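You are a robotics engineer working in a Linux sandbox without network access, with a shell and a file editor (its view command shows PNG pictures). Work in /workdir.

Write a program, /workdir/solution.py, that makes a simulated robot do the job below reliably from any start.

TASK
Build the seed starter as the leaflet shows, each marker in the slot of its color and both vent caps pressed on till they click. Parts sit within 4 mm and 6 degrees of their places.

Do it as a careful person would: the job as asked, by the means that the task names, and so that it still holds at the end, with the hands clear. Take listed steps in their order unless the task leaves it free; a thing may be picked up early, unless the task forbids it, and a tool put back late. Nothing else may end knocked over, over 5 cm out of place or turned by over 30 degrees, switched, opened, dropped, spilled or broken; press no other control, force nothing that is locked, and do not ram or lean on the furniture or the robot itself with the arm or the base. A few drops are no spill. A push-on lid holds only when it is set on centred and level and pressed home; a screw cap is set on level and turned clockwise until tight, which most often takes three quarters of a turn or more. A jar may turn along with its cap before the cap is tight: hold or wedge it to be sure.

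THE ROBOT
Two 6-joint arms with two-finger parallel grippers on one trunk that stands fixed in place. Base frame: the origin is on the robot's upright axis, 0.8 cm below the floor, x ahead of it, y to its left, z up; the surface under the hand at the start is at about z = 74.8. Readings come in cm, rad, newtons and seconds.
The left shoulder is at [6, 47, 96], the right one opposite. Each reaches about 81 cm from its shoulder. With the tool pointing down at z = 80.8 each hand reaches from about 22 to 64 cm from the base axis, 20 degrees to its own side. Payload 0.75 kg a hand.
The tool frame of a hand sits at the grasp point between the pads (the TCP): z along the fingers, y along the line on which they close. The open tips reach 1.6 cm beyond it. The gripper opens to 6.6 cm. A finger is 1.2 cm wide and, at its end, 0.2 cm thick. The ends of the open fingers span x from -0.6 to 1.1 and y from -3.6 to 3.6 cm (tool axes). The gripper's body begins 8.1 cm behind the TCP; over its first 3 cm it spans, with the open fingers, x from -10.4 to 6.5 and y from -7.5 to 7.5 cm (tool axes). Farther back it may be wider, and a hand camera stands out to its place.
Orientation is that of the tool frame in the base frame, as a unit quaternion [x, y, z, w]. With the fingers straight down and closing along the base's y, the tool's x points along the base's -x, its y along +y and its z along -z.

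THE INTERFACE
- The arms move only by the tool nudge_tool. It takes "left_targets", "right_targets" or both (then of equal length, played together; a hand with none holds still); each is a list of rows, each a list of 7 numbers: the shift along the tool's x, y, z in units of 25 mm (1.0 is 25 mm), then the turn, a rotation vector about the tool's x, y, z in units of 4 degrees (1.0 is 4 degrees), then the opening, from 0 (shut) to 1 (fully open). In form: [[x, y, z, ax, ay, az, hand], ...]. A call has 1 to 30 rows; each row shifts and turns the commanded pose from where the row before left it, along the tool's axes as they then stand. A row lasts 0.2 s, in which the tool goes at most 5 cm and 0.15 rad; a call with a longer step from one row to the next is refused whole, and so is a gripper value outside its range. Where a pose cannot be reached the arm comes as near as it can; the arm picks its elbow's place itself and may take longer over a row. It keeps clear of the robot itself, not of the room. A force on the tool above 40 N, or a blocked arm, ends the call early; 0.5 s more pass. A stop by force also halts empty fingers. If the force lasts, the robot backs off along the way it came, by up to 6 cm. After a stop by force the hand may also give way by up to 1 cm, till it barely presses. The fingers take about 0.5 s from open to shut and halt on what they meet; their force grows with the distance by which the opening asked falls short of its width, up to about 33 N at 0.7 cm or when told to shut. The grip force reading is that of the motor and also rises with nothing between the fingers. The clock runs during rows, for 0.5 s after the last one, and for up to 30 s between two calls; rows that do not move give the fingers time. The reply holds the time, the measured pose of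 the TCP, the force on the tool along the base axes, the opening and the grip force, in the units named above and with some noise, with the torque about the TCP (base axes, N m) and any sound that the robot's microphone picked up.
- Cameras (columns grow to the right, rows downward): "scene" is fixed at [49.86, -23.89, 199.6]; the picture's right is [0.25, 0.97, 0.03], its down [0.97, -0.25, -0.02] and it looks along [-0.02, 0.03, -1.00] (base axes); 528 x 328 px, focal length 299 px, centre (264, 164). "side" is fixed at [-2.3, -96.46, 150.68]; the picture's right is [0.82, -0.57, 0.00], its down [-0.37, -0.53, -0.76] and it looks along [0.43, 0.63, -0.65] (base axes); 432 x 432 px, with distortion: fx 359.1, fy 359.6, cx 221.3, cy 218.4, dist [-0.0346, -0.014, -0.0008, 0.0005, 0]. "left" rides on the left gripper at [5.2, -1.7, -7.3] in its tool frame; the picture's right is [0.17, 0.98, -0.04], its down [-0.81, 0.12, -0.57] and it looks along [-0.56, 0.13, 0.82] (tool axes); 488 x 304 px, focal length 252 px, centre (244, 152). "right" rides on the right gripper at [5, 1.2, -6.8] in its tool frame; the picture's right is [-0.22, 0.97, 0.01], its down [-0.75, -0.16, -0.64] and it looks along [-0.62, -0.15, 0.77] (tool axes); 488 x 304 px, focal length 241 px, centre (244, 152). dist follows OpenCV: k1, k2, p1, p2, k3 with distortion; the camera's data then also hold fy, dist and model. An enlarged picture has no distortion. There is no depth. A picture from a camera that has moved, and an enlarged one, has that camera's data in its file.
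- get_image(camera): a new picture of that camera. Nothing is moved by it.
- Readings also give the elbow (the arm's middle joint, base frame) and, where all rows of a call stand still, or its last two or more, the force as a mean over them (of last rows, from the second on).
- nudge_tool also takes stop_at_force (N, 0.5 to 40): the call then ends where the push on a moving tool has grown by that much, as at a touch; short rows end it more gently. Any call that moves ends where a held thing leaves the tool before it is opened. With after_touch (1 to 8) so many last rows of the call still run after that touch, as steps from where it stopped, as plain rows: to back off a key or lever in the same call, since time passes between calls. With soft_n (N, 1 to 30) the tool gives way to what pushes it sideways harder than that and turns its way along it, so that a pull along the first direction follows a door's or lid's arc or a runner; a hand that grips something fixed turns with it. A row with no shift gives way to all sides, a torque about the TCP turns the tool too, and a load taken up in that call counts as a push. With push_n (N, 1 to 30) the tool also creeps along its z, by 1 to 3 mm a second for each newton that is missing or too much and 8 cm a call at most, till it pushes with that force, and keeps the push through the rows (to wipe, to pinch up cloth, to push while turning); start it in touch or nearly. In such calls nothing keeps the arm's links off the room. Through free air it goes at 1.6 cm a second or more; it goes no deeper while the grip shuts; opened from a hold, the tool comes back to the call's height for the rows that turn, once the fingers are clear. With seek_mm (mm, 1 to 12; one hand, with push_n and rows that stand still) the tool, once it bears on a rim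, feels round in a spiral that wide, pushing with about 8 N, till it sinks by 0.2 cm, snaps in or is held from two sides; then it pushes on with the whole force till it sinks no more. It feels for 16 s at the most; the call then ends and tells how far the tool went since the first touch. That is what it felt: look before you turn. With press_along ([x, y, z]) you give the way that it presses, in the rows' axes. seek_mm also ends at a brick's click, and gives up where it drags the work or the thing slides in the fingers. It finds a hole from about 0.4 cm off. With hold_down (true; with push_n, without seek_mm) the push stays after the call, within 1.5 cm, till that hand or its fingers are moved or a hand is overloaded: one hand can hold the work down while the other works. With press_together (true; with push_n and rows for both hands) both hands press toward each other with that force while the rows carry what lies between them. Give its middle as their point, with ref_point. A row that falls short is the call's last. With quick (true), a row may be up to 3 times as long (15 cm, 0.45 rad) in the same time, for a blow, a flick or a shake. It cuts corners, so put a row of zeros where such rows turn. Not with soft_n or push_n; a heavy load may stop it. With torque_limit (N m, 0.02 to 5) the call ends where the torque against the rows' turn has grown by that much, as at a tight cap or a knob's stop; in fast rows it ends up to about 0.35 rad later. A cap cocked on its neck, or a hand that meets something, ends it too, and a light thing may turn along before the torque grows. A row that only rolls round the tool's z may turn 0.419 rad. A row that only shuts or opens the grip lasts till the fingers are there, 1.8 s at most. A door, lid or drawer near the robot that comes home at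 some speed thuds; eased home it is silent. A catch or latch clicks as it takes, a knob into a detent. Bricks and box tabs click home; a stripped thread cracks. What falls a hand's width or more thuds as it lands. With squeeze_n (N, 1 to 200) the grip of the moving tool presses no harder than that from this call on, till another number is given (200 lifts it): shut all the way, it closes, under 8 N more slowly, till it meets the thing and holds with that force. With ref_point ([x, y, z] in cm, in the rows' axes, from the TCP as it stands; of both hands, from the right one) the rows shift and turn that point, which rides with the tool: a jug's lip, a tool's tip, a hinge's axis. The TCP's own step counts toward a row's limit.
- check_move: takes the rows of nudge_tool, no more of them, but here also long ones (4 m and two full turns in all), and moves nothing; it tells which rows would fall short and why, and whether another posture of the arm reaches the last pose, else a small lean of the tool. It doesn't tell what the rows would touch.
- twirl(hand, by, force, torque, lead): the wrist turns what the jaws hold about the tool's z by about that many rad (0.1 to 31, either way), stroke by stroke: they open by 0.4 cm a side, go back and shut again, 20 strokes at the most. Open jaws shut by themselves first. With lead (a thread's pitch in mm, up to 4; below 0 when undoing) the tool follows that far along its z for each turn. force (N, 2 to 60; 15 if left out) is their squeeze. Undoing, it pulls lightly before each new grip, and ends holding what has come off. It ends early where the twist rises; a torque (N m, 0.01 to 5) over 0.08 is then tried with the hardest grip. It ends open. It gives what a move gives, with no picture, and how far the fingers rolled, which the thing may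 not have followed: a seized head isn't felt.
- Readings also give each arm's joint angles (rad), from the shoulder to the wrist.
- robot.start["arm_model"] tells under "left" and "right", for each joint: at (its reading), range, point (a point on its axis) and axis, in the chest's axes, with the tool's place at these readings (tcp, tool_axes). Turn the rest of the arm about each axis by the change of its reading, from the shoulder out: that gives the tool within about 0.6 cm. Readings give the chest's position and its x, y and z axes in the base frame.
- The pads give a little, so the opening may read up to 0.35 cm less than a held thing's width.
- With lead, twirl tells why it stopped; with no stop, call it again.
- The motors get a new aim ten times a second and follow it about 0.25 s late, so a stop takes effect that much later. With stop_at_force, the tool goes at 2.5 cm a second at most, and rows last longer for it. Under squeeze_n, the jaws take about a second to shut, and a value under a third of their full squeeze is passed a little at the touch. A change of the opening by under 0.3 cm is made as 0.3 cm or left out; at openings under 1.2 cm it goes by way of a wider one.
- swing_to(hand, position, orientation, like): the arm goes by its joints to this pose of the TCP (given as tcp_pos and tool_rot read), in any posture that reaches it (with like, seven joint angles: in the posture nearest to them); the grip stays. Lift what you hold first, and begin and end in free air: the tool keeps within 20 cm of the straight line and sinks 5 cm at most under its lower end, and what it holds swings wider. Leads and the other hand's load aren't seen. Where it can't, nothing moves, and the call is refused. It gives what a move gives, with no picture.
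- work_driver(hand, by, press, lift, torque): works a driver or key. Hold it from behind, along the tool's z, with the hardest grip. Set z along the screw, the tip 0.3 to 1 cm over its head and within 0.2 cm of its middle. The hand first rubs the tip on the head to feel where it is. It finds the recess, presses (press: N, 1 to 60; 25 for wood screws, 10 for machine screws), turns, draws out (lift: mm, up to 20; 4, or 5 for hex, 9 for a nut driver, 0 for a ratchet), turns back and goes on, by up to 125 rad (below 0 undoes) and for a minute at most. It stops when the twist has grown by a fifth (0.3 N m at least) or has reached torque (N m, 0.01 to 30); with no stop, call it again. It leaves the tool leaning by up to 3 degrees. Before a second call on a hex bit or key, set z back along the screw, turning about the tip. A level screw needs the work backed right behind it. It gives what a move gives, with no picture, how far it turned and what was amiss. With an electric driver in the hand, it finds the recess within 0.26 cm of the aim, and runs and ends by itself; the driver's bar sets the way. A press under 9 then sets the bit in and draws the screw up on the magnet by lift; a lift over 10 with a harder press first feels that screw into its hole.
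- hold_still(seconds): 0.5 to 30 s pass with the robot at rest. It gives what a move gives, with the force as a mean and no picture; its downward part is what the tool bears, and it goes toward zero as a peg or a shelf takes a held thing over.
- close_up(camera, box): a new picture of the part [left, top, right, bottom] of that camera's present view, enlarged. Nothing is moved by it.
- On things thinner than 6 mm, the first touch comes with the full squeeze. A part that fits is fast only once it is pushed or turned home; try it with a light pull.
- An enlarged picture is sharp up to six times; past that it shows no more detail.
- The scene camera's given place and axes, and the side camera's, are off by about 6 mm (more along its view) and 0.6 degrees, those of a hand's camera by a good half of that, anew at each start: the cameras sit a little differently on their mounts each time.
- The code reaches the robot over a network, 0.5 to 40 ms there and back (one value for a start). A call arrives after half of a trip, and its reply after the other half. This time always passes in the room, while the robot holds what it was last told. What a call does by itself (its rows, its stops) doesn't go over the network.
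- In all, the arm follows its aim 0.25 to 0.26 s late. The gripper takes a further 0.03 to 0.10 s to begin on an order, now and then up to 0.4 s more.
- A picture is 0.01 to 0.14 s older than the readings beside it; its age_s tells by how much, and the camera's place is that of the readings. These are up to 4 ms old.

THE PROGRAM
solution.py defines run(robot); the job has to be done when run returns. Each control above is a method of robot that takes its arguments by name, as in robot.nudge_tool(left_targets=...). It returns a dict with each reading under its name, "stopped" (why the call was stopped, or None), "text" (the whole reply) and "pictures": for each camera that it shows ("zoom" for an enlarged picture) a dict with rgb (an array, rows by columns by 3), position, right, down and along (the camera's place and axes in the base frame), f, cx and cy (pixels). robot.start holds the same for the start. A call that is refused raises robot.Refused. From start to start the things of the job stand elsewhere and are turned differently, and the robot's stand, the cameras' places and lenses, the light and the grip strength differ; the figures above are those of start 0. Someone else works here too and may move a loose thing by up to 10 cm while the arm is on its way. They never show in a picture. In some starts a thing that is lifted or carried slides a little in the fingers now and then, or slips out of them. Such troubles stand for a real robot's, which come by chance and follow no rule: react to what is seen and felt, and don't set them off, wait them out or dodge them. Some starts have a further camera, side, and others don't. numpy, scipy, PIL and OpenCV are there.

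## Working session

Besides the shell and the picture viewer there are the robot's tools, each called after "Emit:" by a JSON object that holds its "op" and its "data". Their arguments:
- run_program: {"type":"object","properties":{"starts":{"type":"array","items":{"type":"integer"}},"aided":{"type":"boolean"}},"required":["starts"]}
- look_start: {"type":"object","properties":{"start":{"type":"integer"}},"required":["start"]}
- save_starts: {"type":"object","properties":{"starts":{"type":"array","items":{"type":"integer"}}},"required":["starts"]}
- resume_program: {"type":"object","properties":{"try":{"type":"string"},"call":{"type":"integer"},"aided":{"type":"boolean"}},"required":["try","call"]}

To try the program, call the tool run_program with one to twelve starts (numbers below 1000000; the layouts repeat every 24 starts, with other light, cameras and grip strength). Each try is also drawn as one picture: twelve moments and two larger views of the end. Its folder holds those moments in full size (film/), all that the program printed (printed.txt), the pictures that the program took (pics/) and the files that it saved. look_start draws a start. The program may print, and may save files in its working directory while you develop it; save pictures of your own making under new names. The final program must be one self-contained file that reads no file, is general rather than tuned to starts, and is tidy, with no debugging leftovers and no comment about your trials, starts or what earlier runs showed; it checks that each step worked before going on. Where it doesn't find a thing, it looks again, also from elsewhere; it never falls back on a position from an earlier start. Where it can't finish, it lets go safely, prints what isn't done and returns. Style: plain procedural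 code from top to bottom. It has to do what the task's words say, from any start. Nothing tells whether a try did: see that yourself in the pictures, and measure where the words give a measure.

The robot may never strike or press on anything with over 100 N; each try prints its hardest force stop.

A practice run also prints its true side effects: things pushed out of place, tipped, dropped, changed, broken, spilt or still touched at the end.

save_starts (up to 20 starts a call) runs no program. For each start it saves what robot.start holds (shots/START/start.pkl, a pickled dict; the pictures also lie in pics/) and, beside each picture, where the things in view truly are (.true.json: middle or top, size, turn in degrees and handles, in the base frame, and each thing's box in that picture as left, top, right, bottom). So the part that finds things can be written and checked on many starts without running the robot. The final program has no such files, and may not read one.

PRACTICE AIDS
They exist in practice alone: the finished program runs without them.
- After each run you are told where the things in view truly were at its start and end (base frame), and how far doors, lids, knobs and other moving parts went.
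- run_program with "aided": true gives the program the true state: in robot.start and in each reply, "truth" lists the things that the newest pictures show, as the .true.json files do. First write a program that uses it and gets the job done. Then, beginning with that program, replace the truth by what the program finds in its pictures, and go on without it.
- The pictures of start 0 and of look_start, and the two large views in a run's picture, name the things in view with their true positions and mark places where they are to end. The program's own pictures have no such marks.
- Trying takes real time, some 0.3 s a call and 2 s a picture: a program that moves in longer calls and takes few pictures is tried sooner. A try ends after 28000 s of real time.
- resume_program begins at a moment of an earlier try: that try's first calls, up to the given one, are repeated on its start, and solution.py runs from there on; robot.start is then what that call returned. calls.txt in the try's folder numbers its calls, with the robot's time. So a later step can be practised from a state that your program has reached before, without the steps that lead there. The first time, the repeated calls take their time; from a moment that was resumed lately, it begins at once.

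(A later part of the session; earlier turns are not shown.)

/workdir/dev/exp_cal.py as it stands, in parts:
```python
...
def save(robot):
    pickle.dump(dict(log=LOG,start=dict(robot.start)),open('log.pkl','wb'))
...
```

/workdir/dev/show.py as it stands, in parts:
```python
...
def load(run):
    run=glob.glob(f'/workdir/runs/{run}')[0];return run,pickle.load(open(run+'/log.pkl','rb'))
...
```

```bash
cd /workdir; W=130 ./t 031_3 "PICK dome" 48; W=130 ./t 031_11 "PICK cap" 22
```

```text
664 PICK dome right [72 -20] lean .62 w 1.51 to 0
666 fit#534 spot .83 60 [-.12 -.03 .29] [.1 .1 .1]
668 fit#535 spot .96 77 [.01 0 .02] [-.1 .1 0]
670 picked width 1.54
672 fit#536 load .92 55 [.01 .01 .01] [0 0 .1]
674 fit#538 load .82 53 [-.08 .02 -.01] [.1 .5 .5]
675 fit#540 recheck .94 34 [.12 .06 0] [0 0 .4]
681 pecks 3 bite [.21 -.03 -.17] [-5 -6 2]
682 TEXT the right : [-.03, .02, -.08]
682 felt [.79 -.17 .38 -.01 -.05 -.02] [-1 -2 9]
686 fit#542 SLID .87 62 [-.32 -.03 -.34] [-.3 1.7 .9]
687 fit#543 recheck .93 37 [.01 .14 0] [0 0 -.3]
692 pecks 2 bite [.31 .06 -.17] [-6 -7 4]
693 TEXT the right : [-.2, .3, -.46]
693 felt [1.13 -.02 -.01 -.03 -.07 -.04] [0 -3 9]
694 fit#544 load .69 37 [-.63 .12 .08] [.9 4 .4]
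694 seated [.45 .11 0 -.01 .01 -.03]
698 confirm .86 [.28 -.13 -.01] .01
698 place ok
710 SURVEY 21
710 PICK cap right [42 -32] lean .13 w 3.13 to 0
712 fit#548 spot .71 37 [.02 .11 .05] [0 0 0]
714 fit#549 spot 1.00 41 [-.01 0 -.04] [0 0 0]
716 picked width 2.98
718 fit#550 load .97 36 [-.03 .06 0] [-.1 -.4 0]
721 fit#552 load .73 71 [0 .01 0] [.6 .4 0]
721 fit#554 spot_host .99 107 [.25 .08 -.09] [.3 0 -.1]
721 fit#555 hand .83 97 [-.01 .02 .03] [0 0 0]
729 pecks 5 bite [.16 -.08 -.22] [-4 -7 3]
730 TEXT the right : [.01, .03, -.08] | heard: snap | stop 3 (right hand): it sank; the commanded pose is now the measured on
730 felt [.57 -.1 -.06 0 -.01 -.01] [-2 -3 9]
730 seated [.57 -.1 -.06 0 -.01 -.01]
735 fit#556 load .78 74 [-.01 .01 .02] [.2 .1 0]
735 fit#558 spot_host .11 15 [.57 1.29 -.01] [0 0 -.2]
736 fit#559 recheck .78 85 [2.47 .87 0] [0 0 5.3]
739 fit#560 load .78 73 [-.02 .02 .01] [1.2 1 0]
739 fit#562 spot_host .19 25 [1.46 .62 .02] [0 -.1 -.4]
740 fit#563 recheck .76 75 [2.35 .15 -.01] [0 0 -2.8]
743 fit#564 load .73 69 [-.06 .07 .05] [4.3 4.3 -.1]
743 fit#566 spot_host .11 18 [.42 .89 -.01] [0 0 1.1]
744 fit#567 recheck .84 82 [1.1 -.21 -.03] [0 0 -1.5]
747 fit#568 load .80 76 [-.06 .07 .04] [3.5 3.8 -.1]
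747 fit#570 spot_host .19 27 [.79 .69 .23] [0 -.4 .9]
748 fit#571 recheck .75 78 [1.09 .6 -.02] [0 0 -1.7]
751 fit#572 load .76 71 [-.09 .09 .07] [4.8 5.8 0]
751 fit#574 spot_host .08 12 [-.54 .27 -.17] [0 .4 .6]
752 fit#575 recheck .54 57 [.46 .16 -.01] [0 0 -1.9]
755 fit#576 load .79 76 [-.11 .08 -.02] [5.9 7.1 .1]
647 PICK cap right [62 -13] lean .50 w 2.95 to 1
649 fit#462 spot .71 32 [-.08 -.19 -.09] [0 .1 0]
651 fit#463 spot 1.00 38 [.02 -.02 .01] [0 0 0]
653 picked width 2.83
655 fit#464 load .97 31 [.04 .04 .05] [.3 -.5 0]
658 fit#466 load .56 44 [-.03 -.01 .02] [-.4 .6 0]
658 fit#468 spot_host .98 124 [.01 -.04 -.05] [.2 -.1 -.1]
658 fit#469 hand 1.00 114 [-.02 -.01 .03] [0 0 0]
668 pecks 7 bite [.16 .27 -.01] [0 -1 2]
669 TEXT the right : [.09, .07, -.08] | heard: snap | stop 3 (right hand): it sank; the commanded pose is now the measured on
669 felt [.55 .45 .02 .02 -.03 0] [-1 -2 9]
669 seated [.55 .45 .02 .02 -.03 0]
674 fit#470 load .68 54 [-.02 -.02 .01] [-1.2 1.7 0]
674 fit#472 spot_host .00 0 [0 0 0] [0 0 0]
675 fit#473 recheck .83 44 [-.02 -.8 0] [0 0 .3]
678 fit#474 load .72 80 [0 0 0] [-.2 .3 0]
678 fit#476 spot_host .23 17 [1.08 .06 .03] [0 0 .2]
679 fit#477 recheck .56 34 [-.33 .17 0] [0 0 1.4]
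682 fit#478 load .74 65 [0 0 0] [0 -.3 0]
682 fit#480 spot_host .04 3 [.01 1.39 .07] [0 0 -.1]
683 fit#481 recheck .98 42 [.17 -.5 0] [0 0 -2.7]
686 fit#482 load .66 52 [0 0 0] [-.1 0 0]
```

```bash
cd /workdir; cat > dev/slips.py <<'E'
import pickle,glob,sys,os,numpy as np
np.set_printoptions(precision=1,suppress=True,linewidth=200)
for d in sorted(glob.glob('runs/%s*'%sys.argv[1])):
    if not os.path.exists(d+'/log.pkl'):continue
    L=pickle.load(open(d+'/log.pkl','rb'))
    for i,c in enumerate(L['log']):
        if 'left the tool' in c.get('r',{}).get('text',''):
            side='left' if 'left_targets' in c['kw'] else 'right'
            print(d[5:],i+1,[l[:18] for l in c['r']['text'].split('\n') if 'left the tool' in l or 'heard' in l])
            for j in range(i-3,i+1):
                e=L['log'][j]
                if e['name']=='nudge_tool':
                    rows=np.array(e['kw'].get(side+'_targets',[[0]*7]))
                    print('   ',j+1,e['r']['clock'],np.array(e['r'][side+'_tcp_pos']),e['r'][side+'_width'],e['r'][side+'_finger_force'],len(rows),(np.linalg.norm(rows[:,:3],axis=1)*2.5)[:16])
E
python3 dev/slips.py 031; W=130 ./t 031_18 "PICK deck" 18;  python3 - <<'E'
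from PIL import Image
import glob
fs=[sorted(glob.glob('/workdir/runs/031_start%d/pics/*zoom*.png'%s))[-1] for s in (18,19,16,6)]
im=Image.new('RGB',(1400,880))
for k,f in enumerate(fs):im.paste(Image.open(f).resize((700,440)),(k%2*700,k//2*440))
im.save('/workdir/pics/a.png');print(Image.open(fs[0]).size)
E
```

```text
031_start18 266 ['stopped in row 12 ']
    263 530.5 [64.8 23.5 75.8] 4.58 28.0 4 [0. 0. 0. 0.]
    264 532.4 [64.8 23.5 78.2] 4.58 28.1 6 [2.3 0.5 0.9 0.6 0.3 0. ]
    266 537.6 [53.   8.9 84.1] 0.0 22.1 20 [0.8 2.4 1.9 0.9 1.6 2.  3.  3.  3.  3.  3.  3.  3.  3.  3.  3. ]
031_start19 448 ['stopped in row 5 (']
    445 870.5 [58.1 -1.  80.6] 4.86 18.9 4 [0. 0. 0. 0.]
    446 872.5 [58.1 -1.1 82.8] 4.86 19.7 6 [2.5 0.6 0.9 0.6 0.3 0. ]
    448 875.6 [58.1 -0.8 89.5] 0.0 0.1 21 [0.5 1.4 2.1 1.4 0.7 2.  2.  3.1 3.  2.9 2.8 2.7 2.6 2.5 2.3 2.2]
031_start6 243 ['stopped in row 6 (']
    240 508.6 [71.3 37.3 77.1] 0.77 29.7 4 [0. 0. 0. 0.]
    241 510.5 [71.2 37.4 79.4] 0.77 29.7 6 [2.5 0.6 0.9 0.6 0.3 0. ]
    243 513.7 [71.  37.2 87.8] 0.0 21.4 29 [0.8 1.8 2.7 1.8 0.9 1.7 1.9 2.8 2.8 2.8 2.8 2.8 2.8 2.8 2.8 2.8]
232 PICK deck left [74 24] lean .50 w 1.77 to None
234 fit#83 spot .76 219 [-.08 .04 .51] [.1 0 .3]
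236 fit#84 spot .86 244 [-.02 -.01 -.01] [0 0 0]
238 picked width 1.72
239 slid [.14 .18 .04 0 0 .01] [8 -5 -5]
255 SURVEY 22
255 slide ok
257 fit#85 spot_host .90 164 [.01 -.04 -.04] [0 .1 .1]
257 PICK deck left [65 23] lean .50 w 4.66 to 0
259 fit#86 spot .93 309 [.04 .03 .01] [-.1 .1 .1]
261 fit#87 spot .94 256 [.01 -.01 -.02] [0 0 0]
263 picked width 4.58
265 fit#88 load .96 234 [-.02 -.04 .03] [0 .1 -.2]
266 TEXT stop 12 (left hand): the held thing left the tool SYNC
266 place FAILED
278 SURVEY 19
289 SURVEY 19
300 SURVEY 19
(528, 328)
```

View /workdir/pics/a.png

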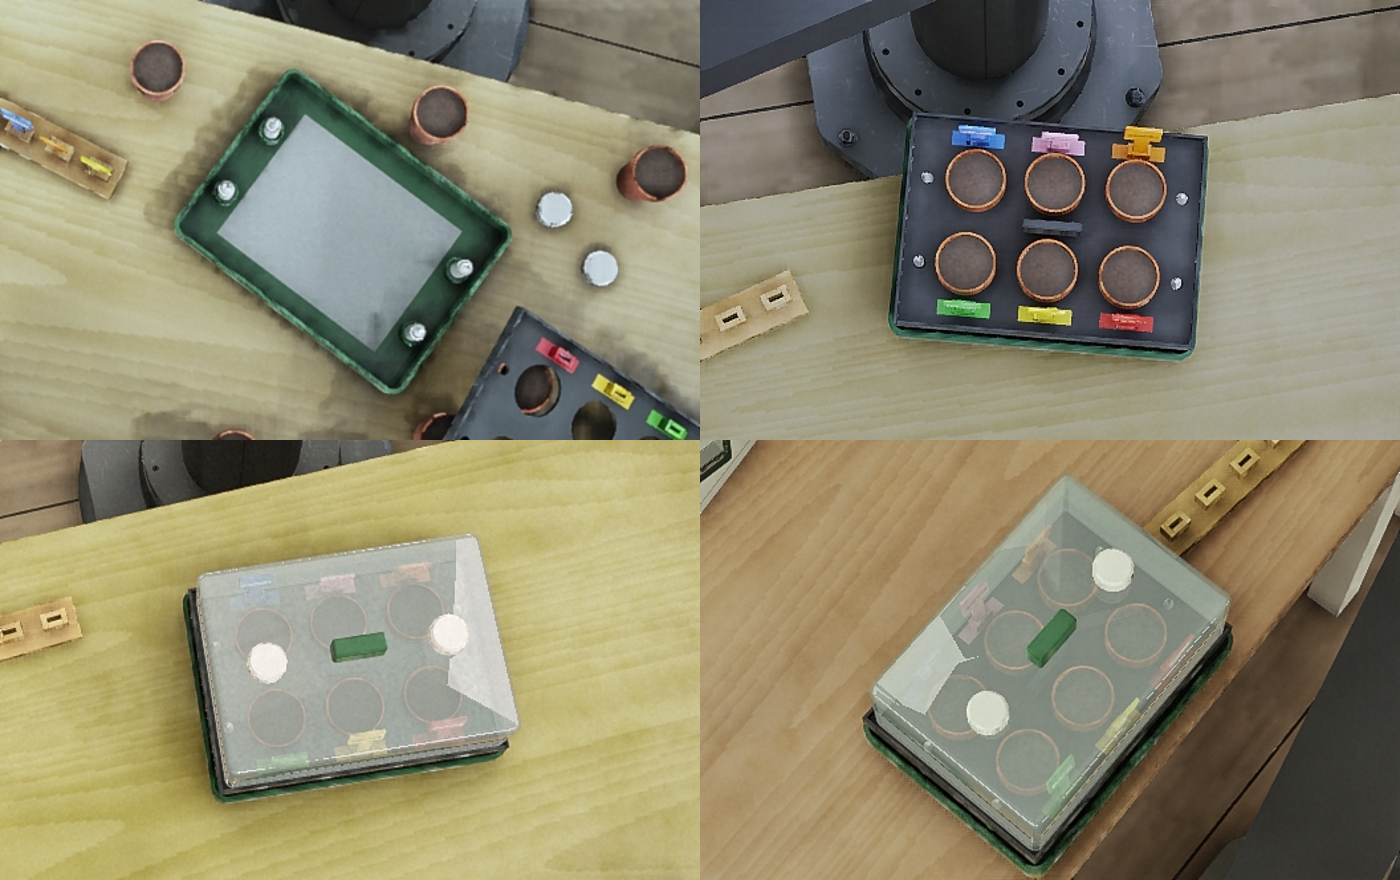

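```bash
cd /workdir; W=120 ./t 031_19 "PICK pink" 28; W=120 ./t 031_16 "PICK red" 14
```

```text
736 PICK pink right [35 -50] lean .13 w .30 to 4
738 fit#377 spot .75 15 [-.24 -1.1 -.03] [1.7 .6 7.8]
740 fit#378 spot 1.00 31 [.26 .47 .05] [6.1 -1.2 -6]
742 picked width .19
744 fit#388 SLID .59 13 [-.11 -.05 .02] [-.3 .1 -.3]
748 fit#395 load .94 64 [-.09 .03 .01] [.4 -.2 -.7]
748 fit#411 spot_host .69 250 [-.07 .02 .07] [-.1 -.1 -.3]
748 fit#412 hand .92 102 [.01 .02 .02] [0 0 .1]
755 pecks 4 bite [-.09 -.02 -.42] [-3 -6 1]
756 down [-.04 -.1 -.13] [-2 -3 7]
758 fit#413 load .67 36 [.07 -.09 0] [-.9 -1 .4]
758 fit#414 spot_host .49 177 [-.03 -.07 -.01] [-.1 -.1 .2]
758 fit#415 hand .98 62 [-.03 .02 .01] [0 0 .1]
758 fit#416 hand .33 10 [0 0 0] [0 0 0]
758 seated [.1 -.12 -.04 -.02 -.01 .01]
763 fit#421 spot_host .69 261 [-.01 .1 .12] [0 0 -.1]
765 fit#426 spot_host .75 313 [.03 .11 .02] [0 0 0]
766 fit#431 spot_host .79 305 [.04 .1 .03] [0 -.1 0]
766 place FAILED
778 SURVEY 22
778 PICK pink right [34 -7] lean .25 w .30 to 4
780 fit#432 spot .36 8 [-.13 -1.47 -.03] [.7 0 -1]
780 PICK FAILED width 2.09
792 SURVEY 21
792 PICK orange right [35 -38] lean .13 w .30 to 3
794 fit#433 spot .62 21 [-.06 -.55 -.06] [3.1 -3.6 -1.5]
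796 fit#434 spot .63 22 [.21 .1 -.01] [.9 -3.5 .5]
800 picked width .19
433 PICK red right [35 -41] lean .50 w .29 to 0
436 fit#176 spot .91 20 [-.06 -.02 -.01] [4.4 0 -1.2]
438 fit#177 spot .92 34 [.02 -.03 -.02] [-.2 -1.1 1]
440 picked width .18
442 fit#185 SLID .87 26 [-.24 0 -.03] [.2 3 -.5]
445 fit#194 load .97 29 [.06 .01 -.01] [.2 -.7 .5]
445 fit#210 spot_host .56 225 [-.21 -.09 -.01] [-.1 .2 .3]
445 fit#211 hand .00 0 [0 0 0] [0 0 0]
450 NOT HOMED 2 [-8.52 -9.64 .2]
455 fit#212 load 1.00 31 [.01 0 -.01] [.1 -.2 .6]
455 fit#228 spot_host .60 230 [-.02 0 -.02] [-.2 .2 .2]
455 fit#229 hand .00 0 [0 0 0] [0 0 0]
460 NOT HOMED 2 [-8.34 -9.46 1.47]
465 fit#230 load .97 30 [-.01 .01 0] [.2 0 .3]
```

```bash
cd /workdir; cat dev/show.py | head -30; python3 - <<'E'
import pickle,numpy as np
np.set_printoptions(precision=2,suppress=True,linewidth=200)
L=pickle.load(open('runs/031_start16/log.pkl','rb'))
for i in range(441,451):
    c=L['log'][i]
    if c['name']=='nudge_tool':print(i+1,c['r']['right_tcp_pos'],c.get('q'),c.get('aim'),len(c['kw']['right_targets']))
L=pickle.load(open('runs/031_start19/log.pkl','rb'))
print([(k,round(L['fits'][k]['r']['share'],2),L['fits'][k]['r']['count']) for k in range(417,433)])
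E
python3 dev/show.py 031_19 417 422 427 432 377 433
```

```text
"""show.py RUN fit... : draws the fits (prior green, result magenta, screens cyan); 'p12' is a plain picture"""
from dims import *
def load(run):
    run=glob.glob(f'/workdir/runs/{run}')[0];return run,pickle.load(open(run+'/log.pkl','rb'))
def picof(run,L,i,**k):
    d=dict(list(L['log'][i-1]['r']['pictures'].values())[0])
    ids=[j+1 for j,c in enumerate(L['log']) if c.get('r',{}).get('pictures')]
    fs=sorted((f for f in glob.glob(run+'/pics/*.png') if not os.path.basename(f).startswith('000')),key=lambda f:int(os.path.basename(f).split('_')[0]))
    d['rgb']=np.array(Image.open(fs[ids.index(i)-len(ids)]).convert('RGB'));return dict(make_picture(d),**k)
def picsof(run,L,f):return [picof(run,L,p['id'],place=p['place'],screens=p['screens']) for p in f['pics']]
def paintfit(p,shape,T0,T1,k=1):
    im=cv2.resize(p['rgb'].astype(np.uint8),None,fx=k,fy=k,interpolation=cv2.INTER_CUBIC)
    for s in p['screens']:cv2.polylines(im,[np.int32(((s[1]+.5)*k).clip(-3000,3000))],True,(0,255,255),1)
    for T,c,sp in((T0,(255,255,0),9),(T1,(255,0,255),3)):
        for q in trace(p,shape,T,sp/k)[1]:
            u,v=((q+.5)*k-.5).round().astype(int);im[v:v+1+(sp>5),u:u+1+(sp>5)]=c
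    return im
def sheet(ims,cols=3,out='/workdir/pics/a.png'):
    h,w=np.max([i.shape[:2] for i in ims],0);cols=min(cols,len(ims));S=np.zeros((h*-(-len(ims)//cols),w*cols,3),np.uint8)
    for n,i in enumerate(ims):S[n//cols*h:,n%cols*w:][:i.shape[0],:i.shape[1]]=i
    Image.fromarray(S).save(out)
def worldof(L,n=-1):
    w=pickle.loads(L['worlds'][n][1]);w['scene']=dict(make_picture(L['start']['pictures']['scene']),place=w['eye']);w['reserved']=np.zeros(MAP_CELLS,np.uint8);return w
if __name__=='__main__':
    ims=[]
    for a in sys.argv[1:]:
        if '_' in a:run,L=load(a.replace('_','_start'));continue
        if a[0]=='p':new=[picof(run,L,int(a[1:]))['rgb'].astype(np.uint8)]
        else:
            f=L['fits'][int(a.rstrip('zw'))];ps=picsof(run,L,f);ps=ps[-1:] if a[-1]=='z' else ps[:1] if a[-1]=='w' else ps
443 [45.25, -10.7, 84.91] [ 0.84  1.31  0.29 -0.26  1.87  2.47] [ 0.84  1.29  0.28 -0.26  1.87  2.48] 28
446 [44.39, -10.43, 85.13] [ 0.86  1.3   0.3  -0.27  1.89  2.5 ] [ 0.85  1.29  0.28 -0.26  1.88  2.5 ] 23
447 [44.51, -10.36, 84.75] [ 0.86  1.31  0.3  -0.27  1.87  2.5 ] [ 0.85  1.3   0.28 -0.26  1.87  2.51] 23
448 [45.1, -9.37, 86.01] [ 0.86  1.38  0.11 -0.27  1.95  2.47] [ 0.86  1.46 -0.02 -0.28  2.01  2.46] 7
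449 [45.04, -9.49, 85.24] [ 0.86  1.38  0.13 -0.27  1.94  2.48] [ 0.86  1.46 -0.02 -0.28  2.    2.46] 7
450 [44.91, -9.48, 85.04] [ 0.86  1.38  0.15 -0.27  1.93  2.48] [ 0.86  1.46 -0.02 -0.28  2.    2.46] 7
451 [44.6, -9.76, 83.83] [ 0.86  1.37  0.2  -0.26  1.91  2.49] [ 0.86  1.35  0.14 -0.27  1.93  2.48] 2
[(417, np.float64(0.43), np.int64(12)), (418, np.float64(0.43), np.int64(12)), (419, np.float64(0.19), np.int64(6)), (420, np.float64(0.44), np.int64(12)), (421, np.float64(0.69), np.int64(261)), (422, np.float64(0.26), np.int64(7)), (423, np.float64(0.4), np.int64(12)), (424, np.float64(0.25), np.int64(6)), (425, np.float64(0.41), np.int64(13)), (426, np.float64(0.75), np.int64(313)), (427, np.float64(0.26), np.int64(7)), (428, np.float64(0.37), np.int64(11)), (429, np.float64(0.25), np.int64(6)), (430, np.float64(0.41), np.int64(13)), (431, np.float64(0.79), np.int64(305)), (432, np.float64(0.36), np.int64(8))]
```

View /workdir/pics/a.png

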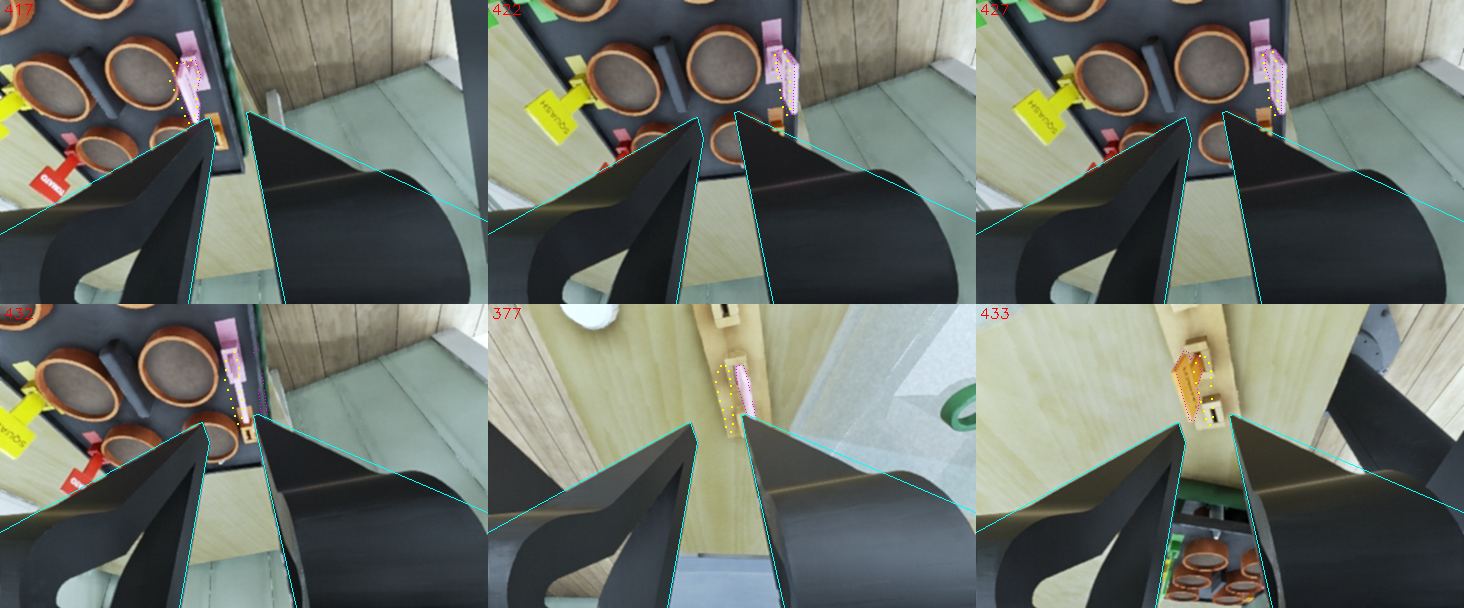

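```bash
cd /workdir; grep -h "PICK res\|slid \|SURVEY.*res" runs/031_start19/trace.txt | cut -c1-100; grep -B4 -A1 "felt" runs/031_start3/trace.txt | awk '$1>380 && $1<440' | cut -c1-100;  grep -B4 -A1 "felt" runs/031_start16/trace.txt | awk '$1>350 && $1<430' | cut -c1-100;  W=120 ./t 031_11 "PICK leg" 30 "recheck\|spot_host"
```

```text
141 PICK reservoir right [55. -22.] lean 0.13 w 0.60 to None
149    slid [0.01 0.83 0.31 0.01 -0. -0.01] [-3. -8. 3.]
165 PICK reservoir right [44. -13.] lean 0.13 w 0.60 to None
173    slid [-0.2 -0.13 0.27 0. 0. 0.01] [-4. -6. -1.]
298 PICK reservoir right [44. -13.] lean 0.13 w 0.60 to None
308    slid [0.19 0.82 0.33 0. 0. -0.02] [6. 5. -2.]
324 PICK reservoir right [42. -12.] lean 0.13 w 0.60 to None
332    slid [0.12 0.41 0.23 0. -0. -0.] [-3. -7. -0.]
348 PICK reservoir right [41. -11.] lean 0.13 w 0.60 to None
356    slid [0.13 0.37 0.22 0. -0.01 -0.01] [-4. -7. -0.]
382    slid [0.73 -0.49 -0.11 -0.01 -0. -0.01] [-14. 1. 3.]
380     fit#156 spot_host 0.67 233 [-0.05 -0.03 -0.] [0.1 0.2 0.]
380     fit#157 seat_from_hand 0.95 96 [-0. -0.03 -0.01] [0. 0. 0.]
385    pecks 2 bite [0.18 -0.33 -0.14] [0. -2. 3.]
386   TEXT the left : [-0.13, 0.12, -0.14]
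386    felt [0.19 -0.52 0.25 -0.03 -0.01 0.] [-2. 3. 9.]
386    seated [0.19 -0.52 0.25 -0.03 -0.01 0.]
99 PICK leg left [64 3] lean .75 w 1.33 to 0
101 fit#38 spot .78 31 [-.49 .41 -.13] [0 0 0]
103 fit#39 spot .72 33 [.1 -.05 -.1] [0 0 0]
105 picked width 1.20
107 fit#40 load .69 31 [-.03 -.02 -.06] [-.6 .2 0]
110 fit#42 load .16 16 [0 0 0] [0 0 0]
110 fit#45 hand .57 62 [.08 -.07 -.03] [0 0 0]
118 pecks 5 bite [.34 .04 .2] [-8 4 9]
119 TEXT the left : [.31, -.16, -.05]
119 felt [.7 .26 1.57 0 -.03 .01] [-1 1 10]
125 fit#46 load .92 98 [.08 -.12 -.04] [-1 -.9 0]
125 fit#49 hand .69 71 [.07 -.06 .02] [0 0 0]
132 pecks 4 bite [.01 -.36 .14] [-6 7 8]
133 TEXT the left : [.04, .08, -.05]
133 felt [.11 -.46 1.5 -.03 0 -.01] [-1 0 10]
138 fit#50 load .94 99 [.07 0 0] [.7 -.4 0]
138 fit#53 hand .72 72 [.03 -.01 .02] [0 0 0]
144 pecks 3 bite [.17 -.28 .05] [-4 5 8]
145 TEXT the left : [-.09, .07, -.03]
145 felt [.16 -.32 1.43 -.04 -.02 0] [-1 0 10]
150 fit#54 load .95 100 [.03 -.01 0] [.1 -.1 0]
150 fit#57 hand .74 67 [.1 -.03 .02] [0 0 0]
156 pecks 3 bite [0 -.11 -.04] [-10 9 11]
157 TEXT the left : [-.31, .15, -1.45] | stop 3 (left hand): it sank SYNC
157 felt [-.01 .17 -.01 -.03 -.02 0] [-4 2 9]
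157 seated [-.11 .17 -.01 -.03 -.02 0]
161 confirm 1.00 [-.14 .07 .07] .04
161 place ok
161 PICK leg right [47 -37] lean .62 w 1.33 to 1
164 fit#61 spot .77 27 [-.1 -.17 .01] [.1 0 0]
```

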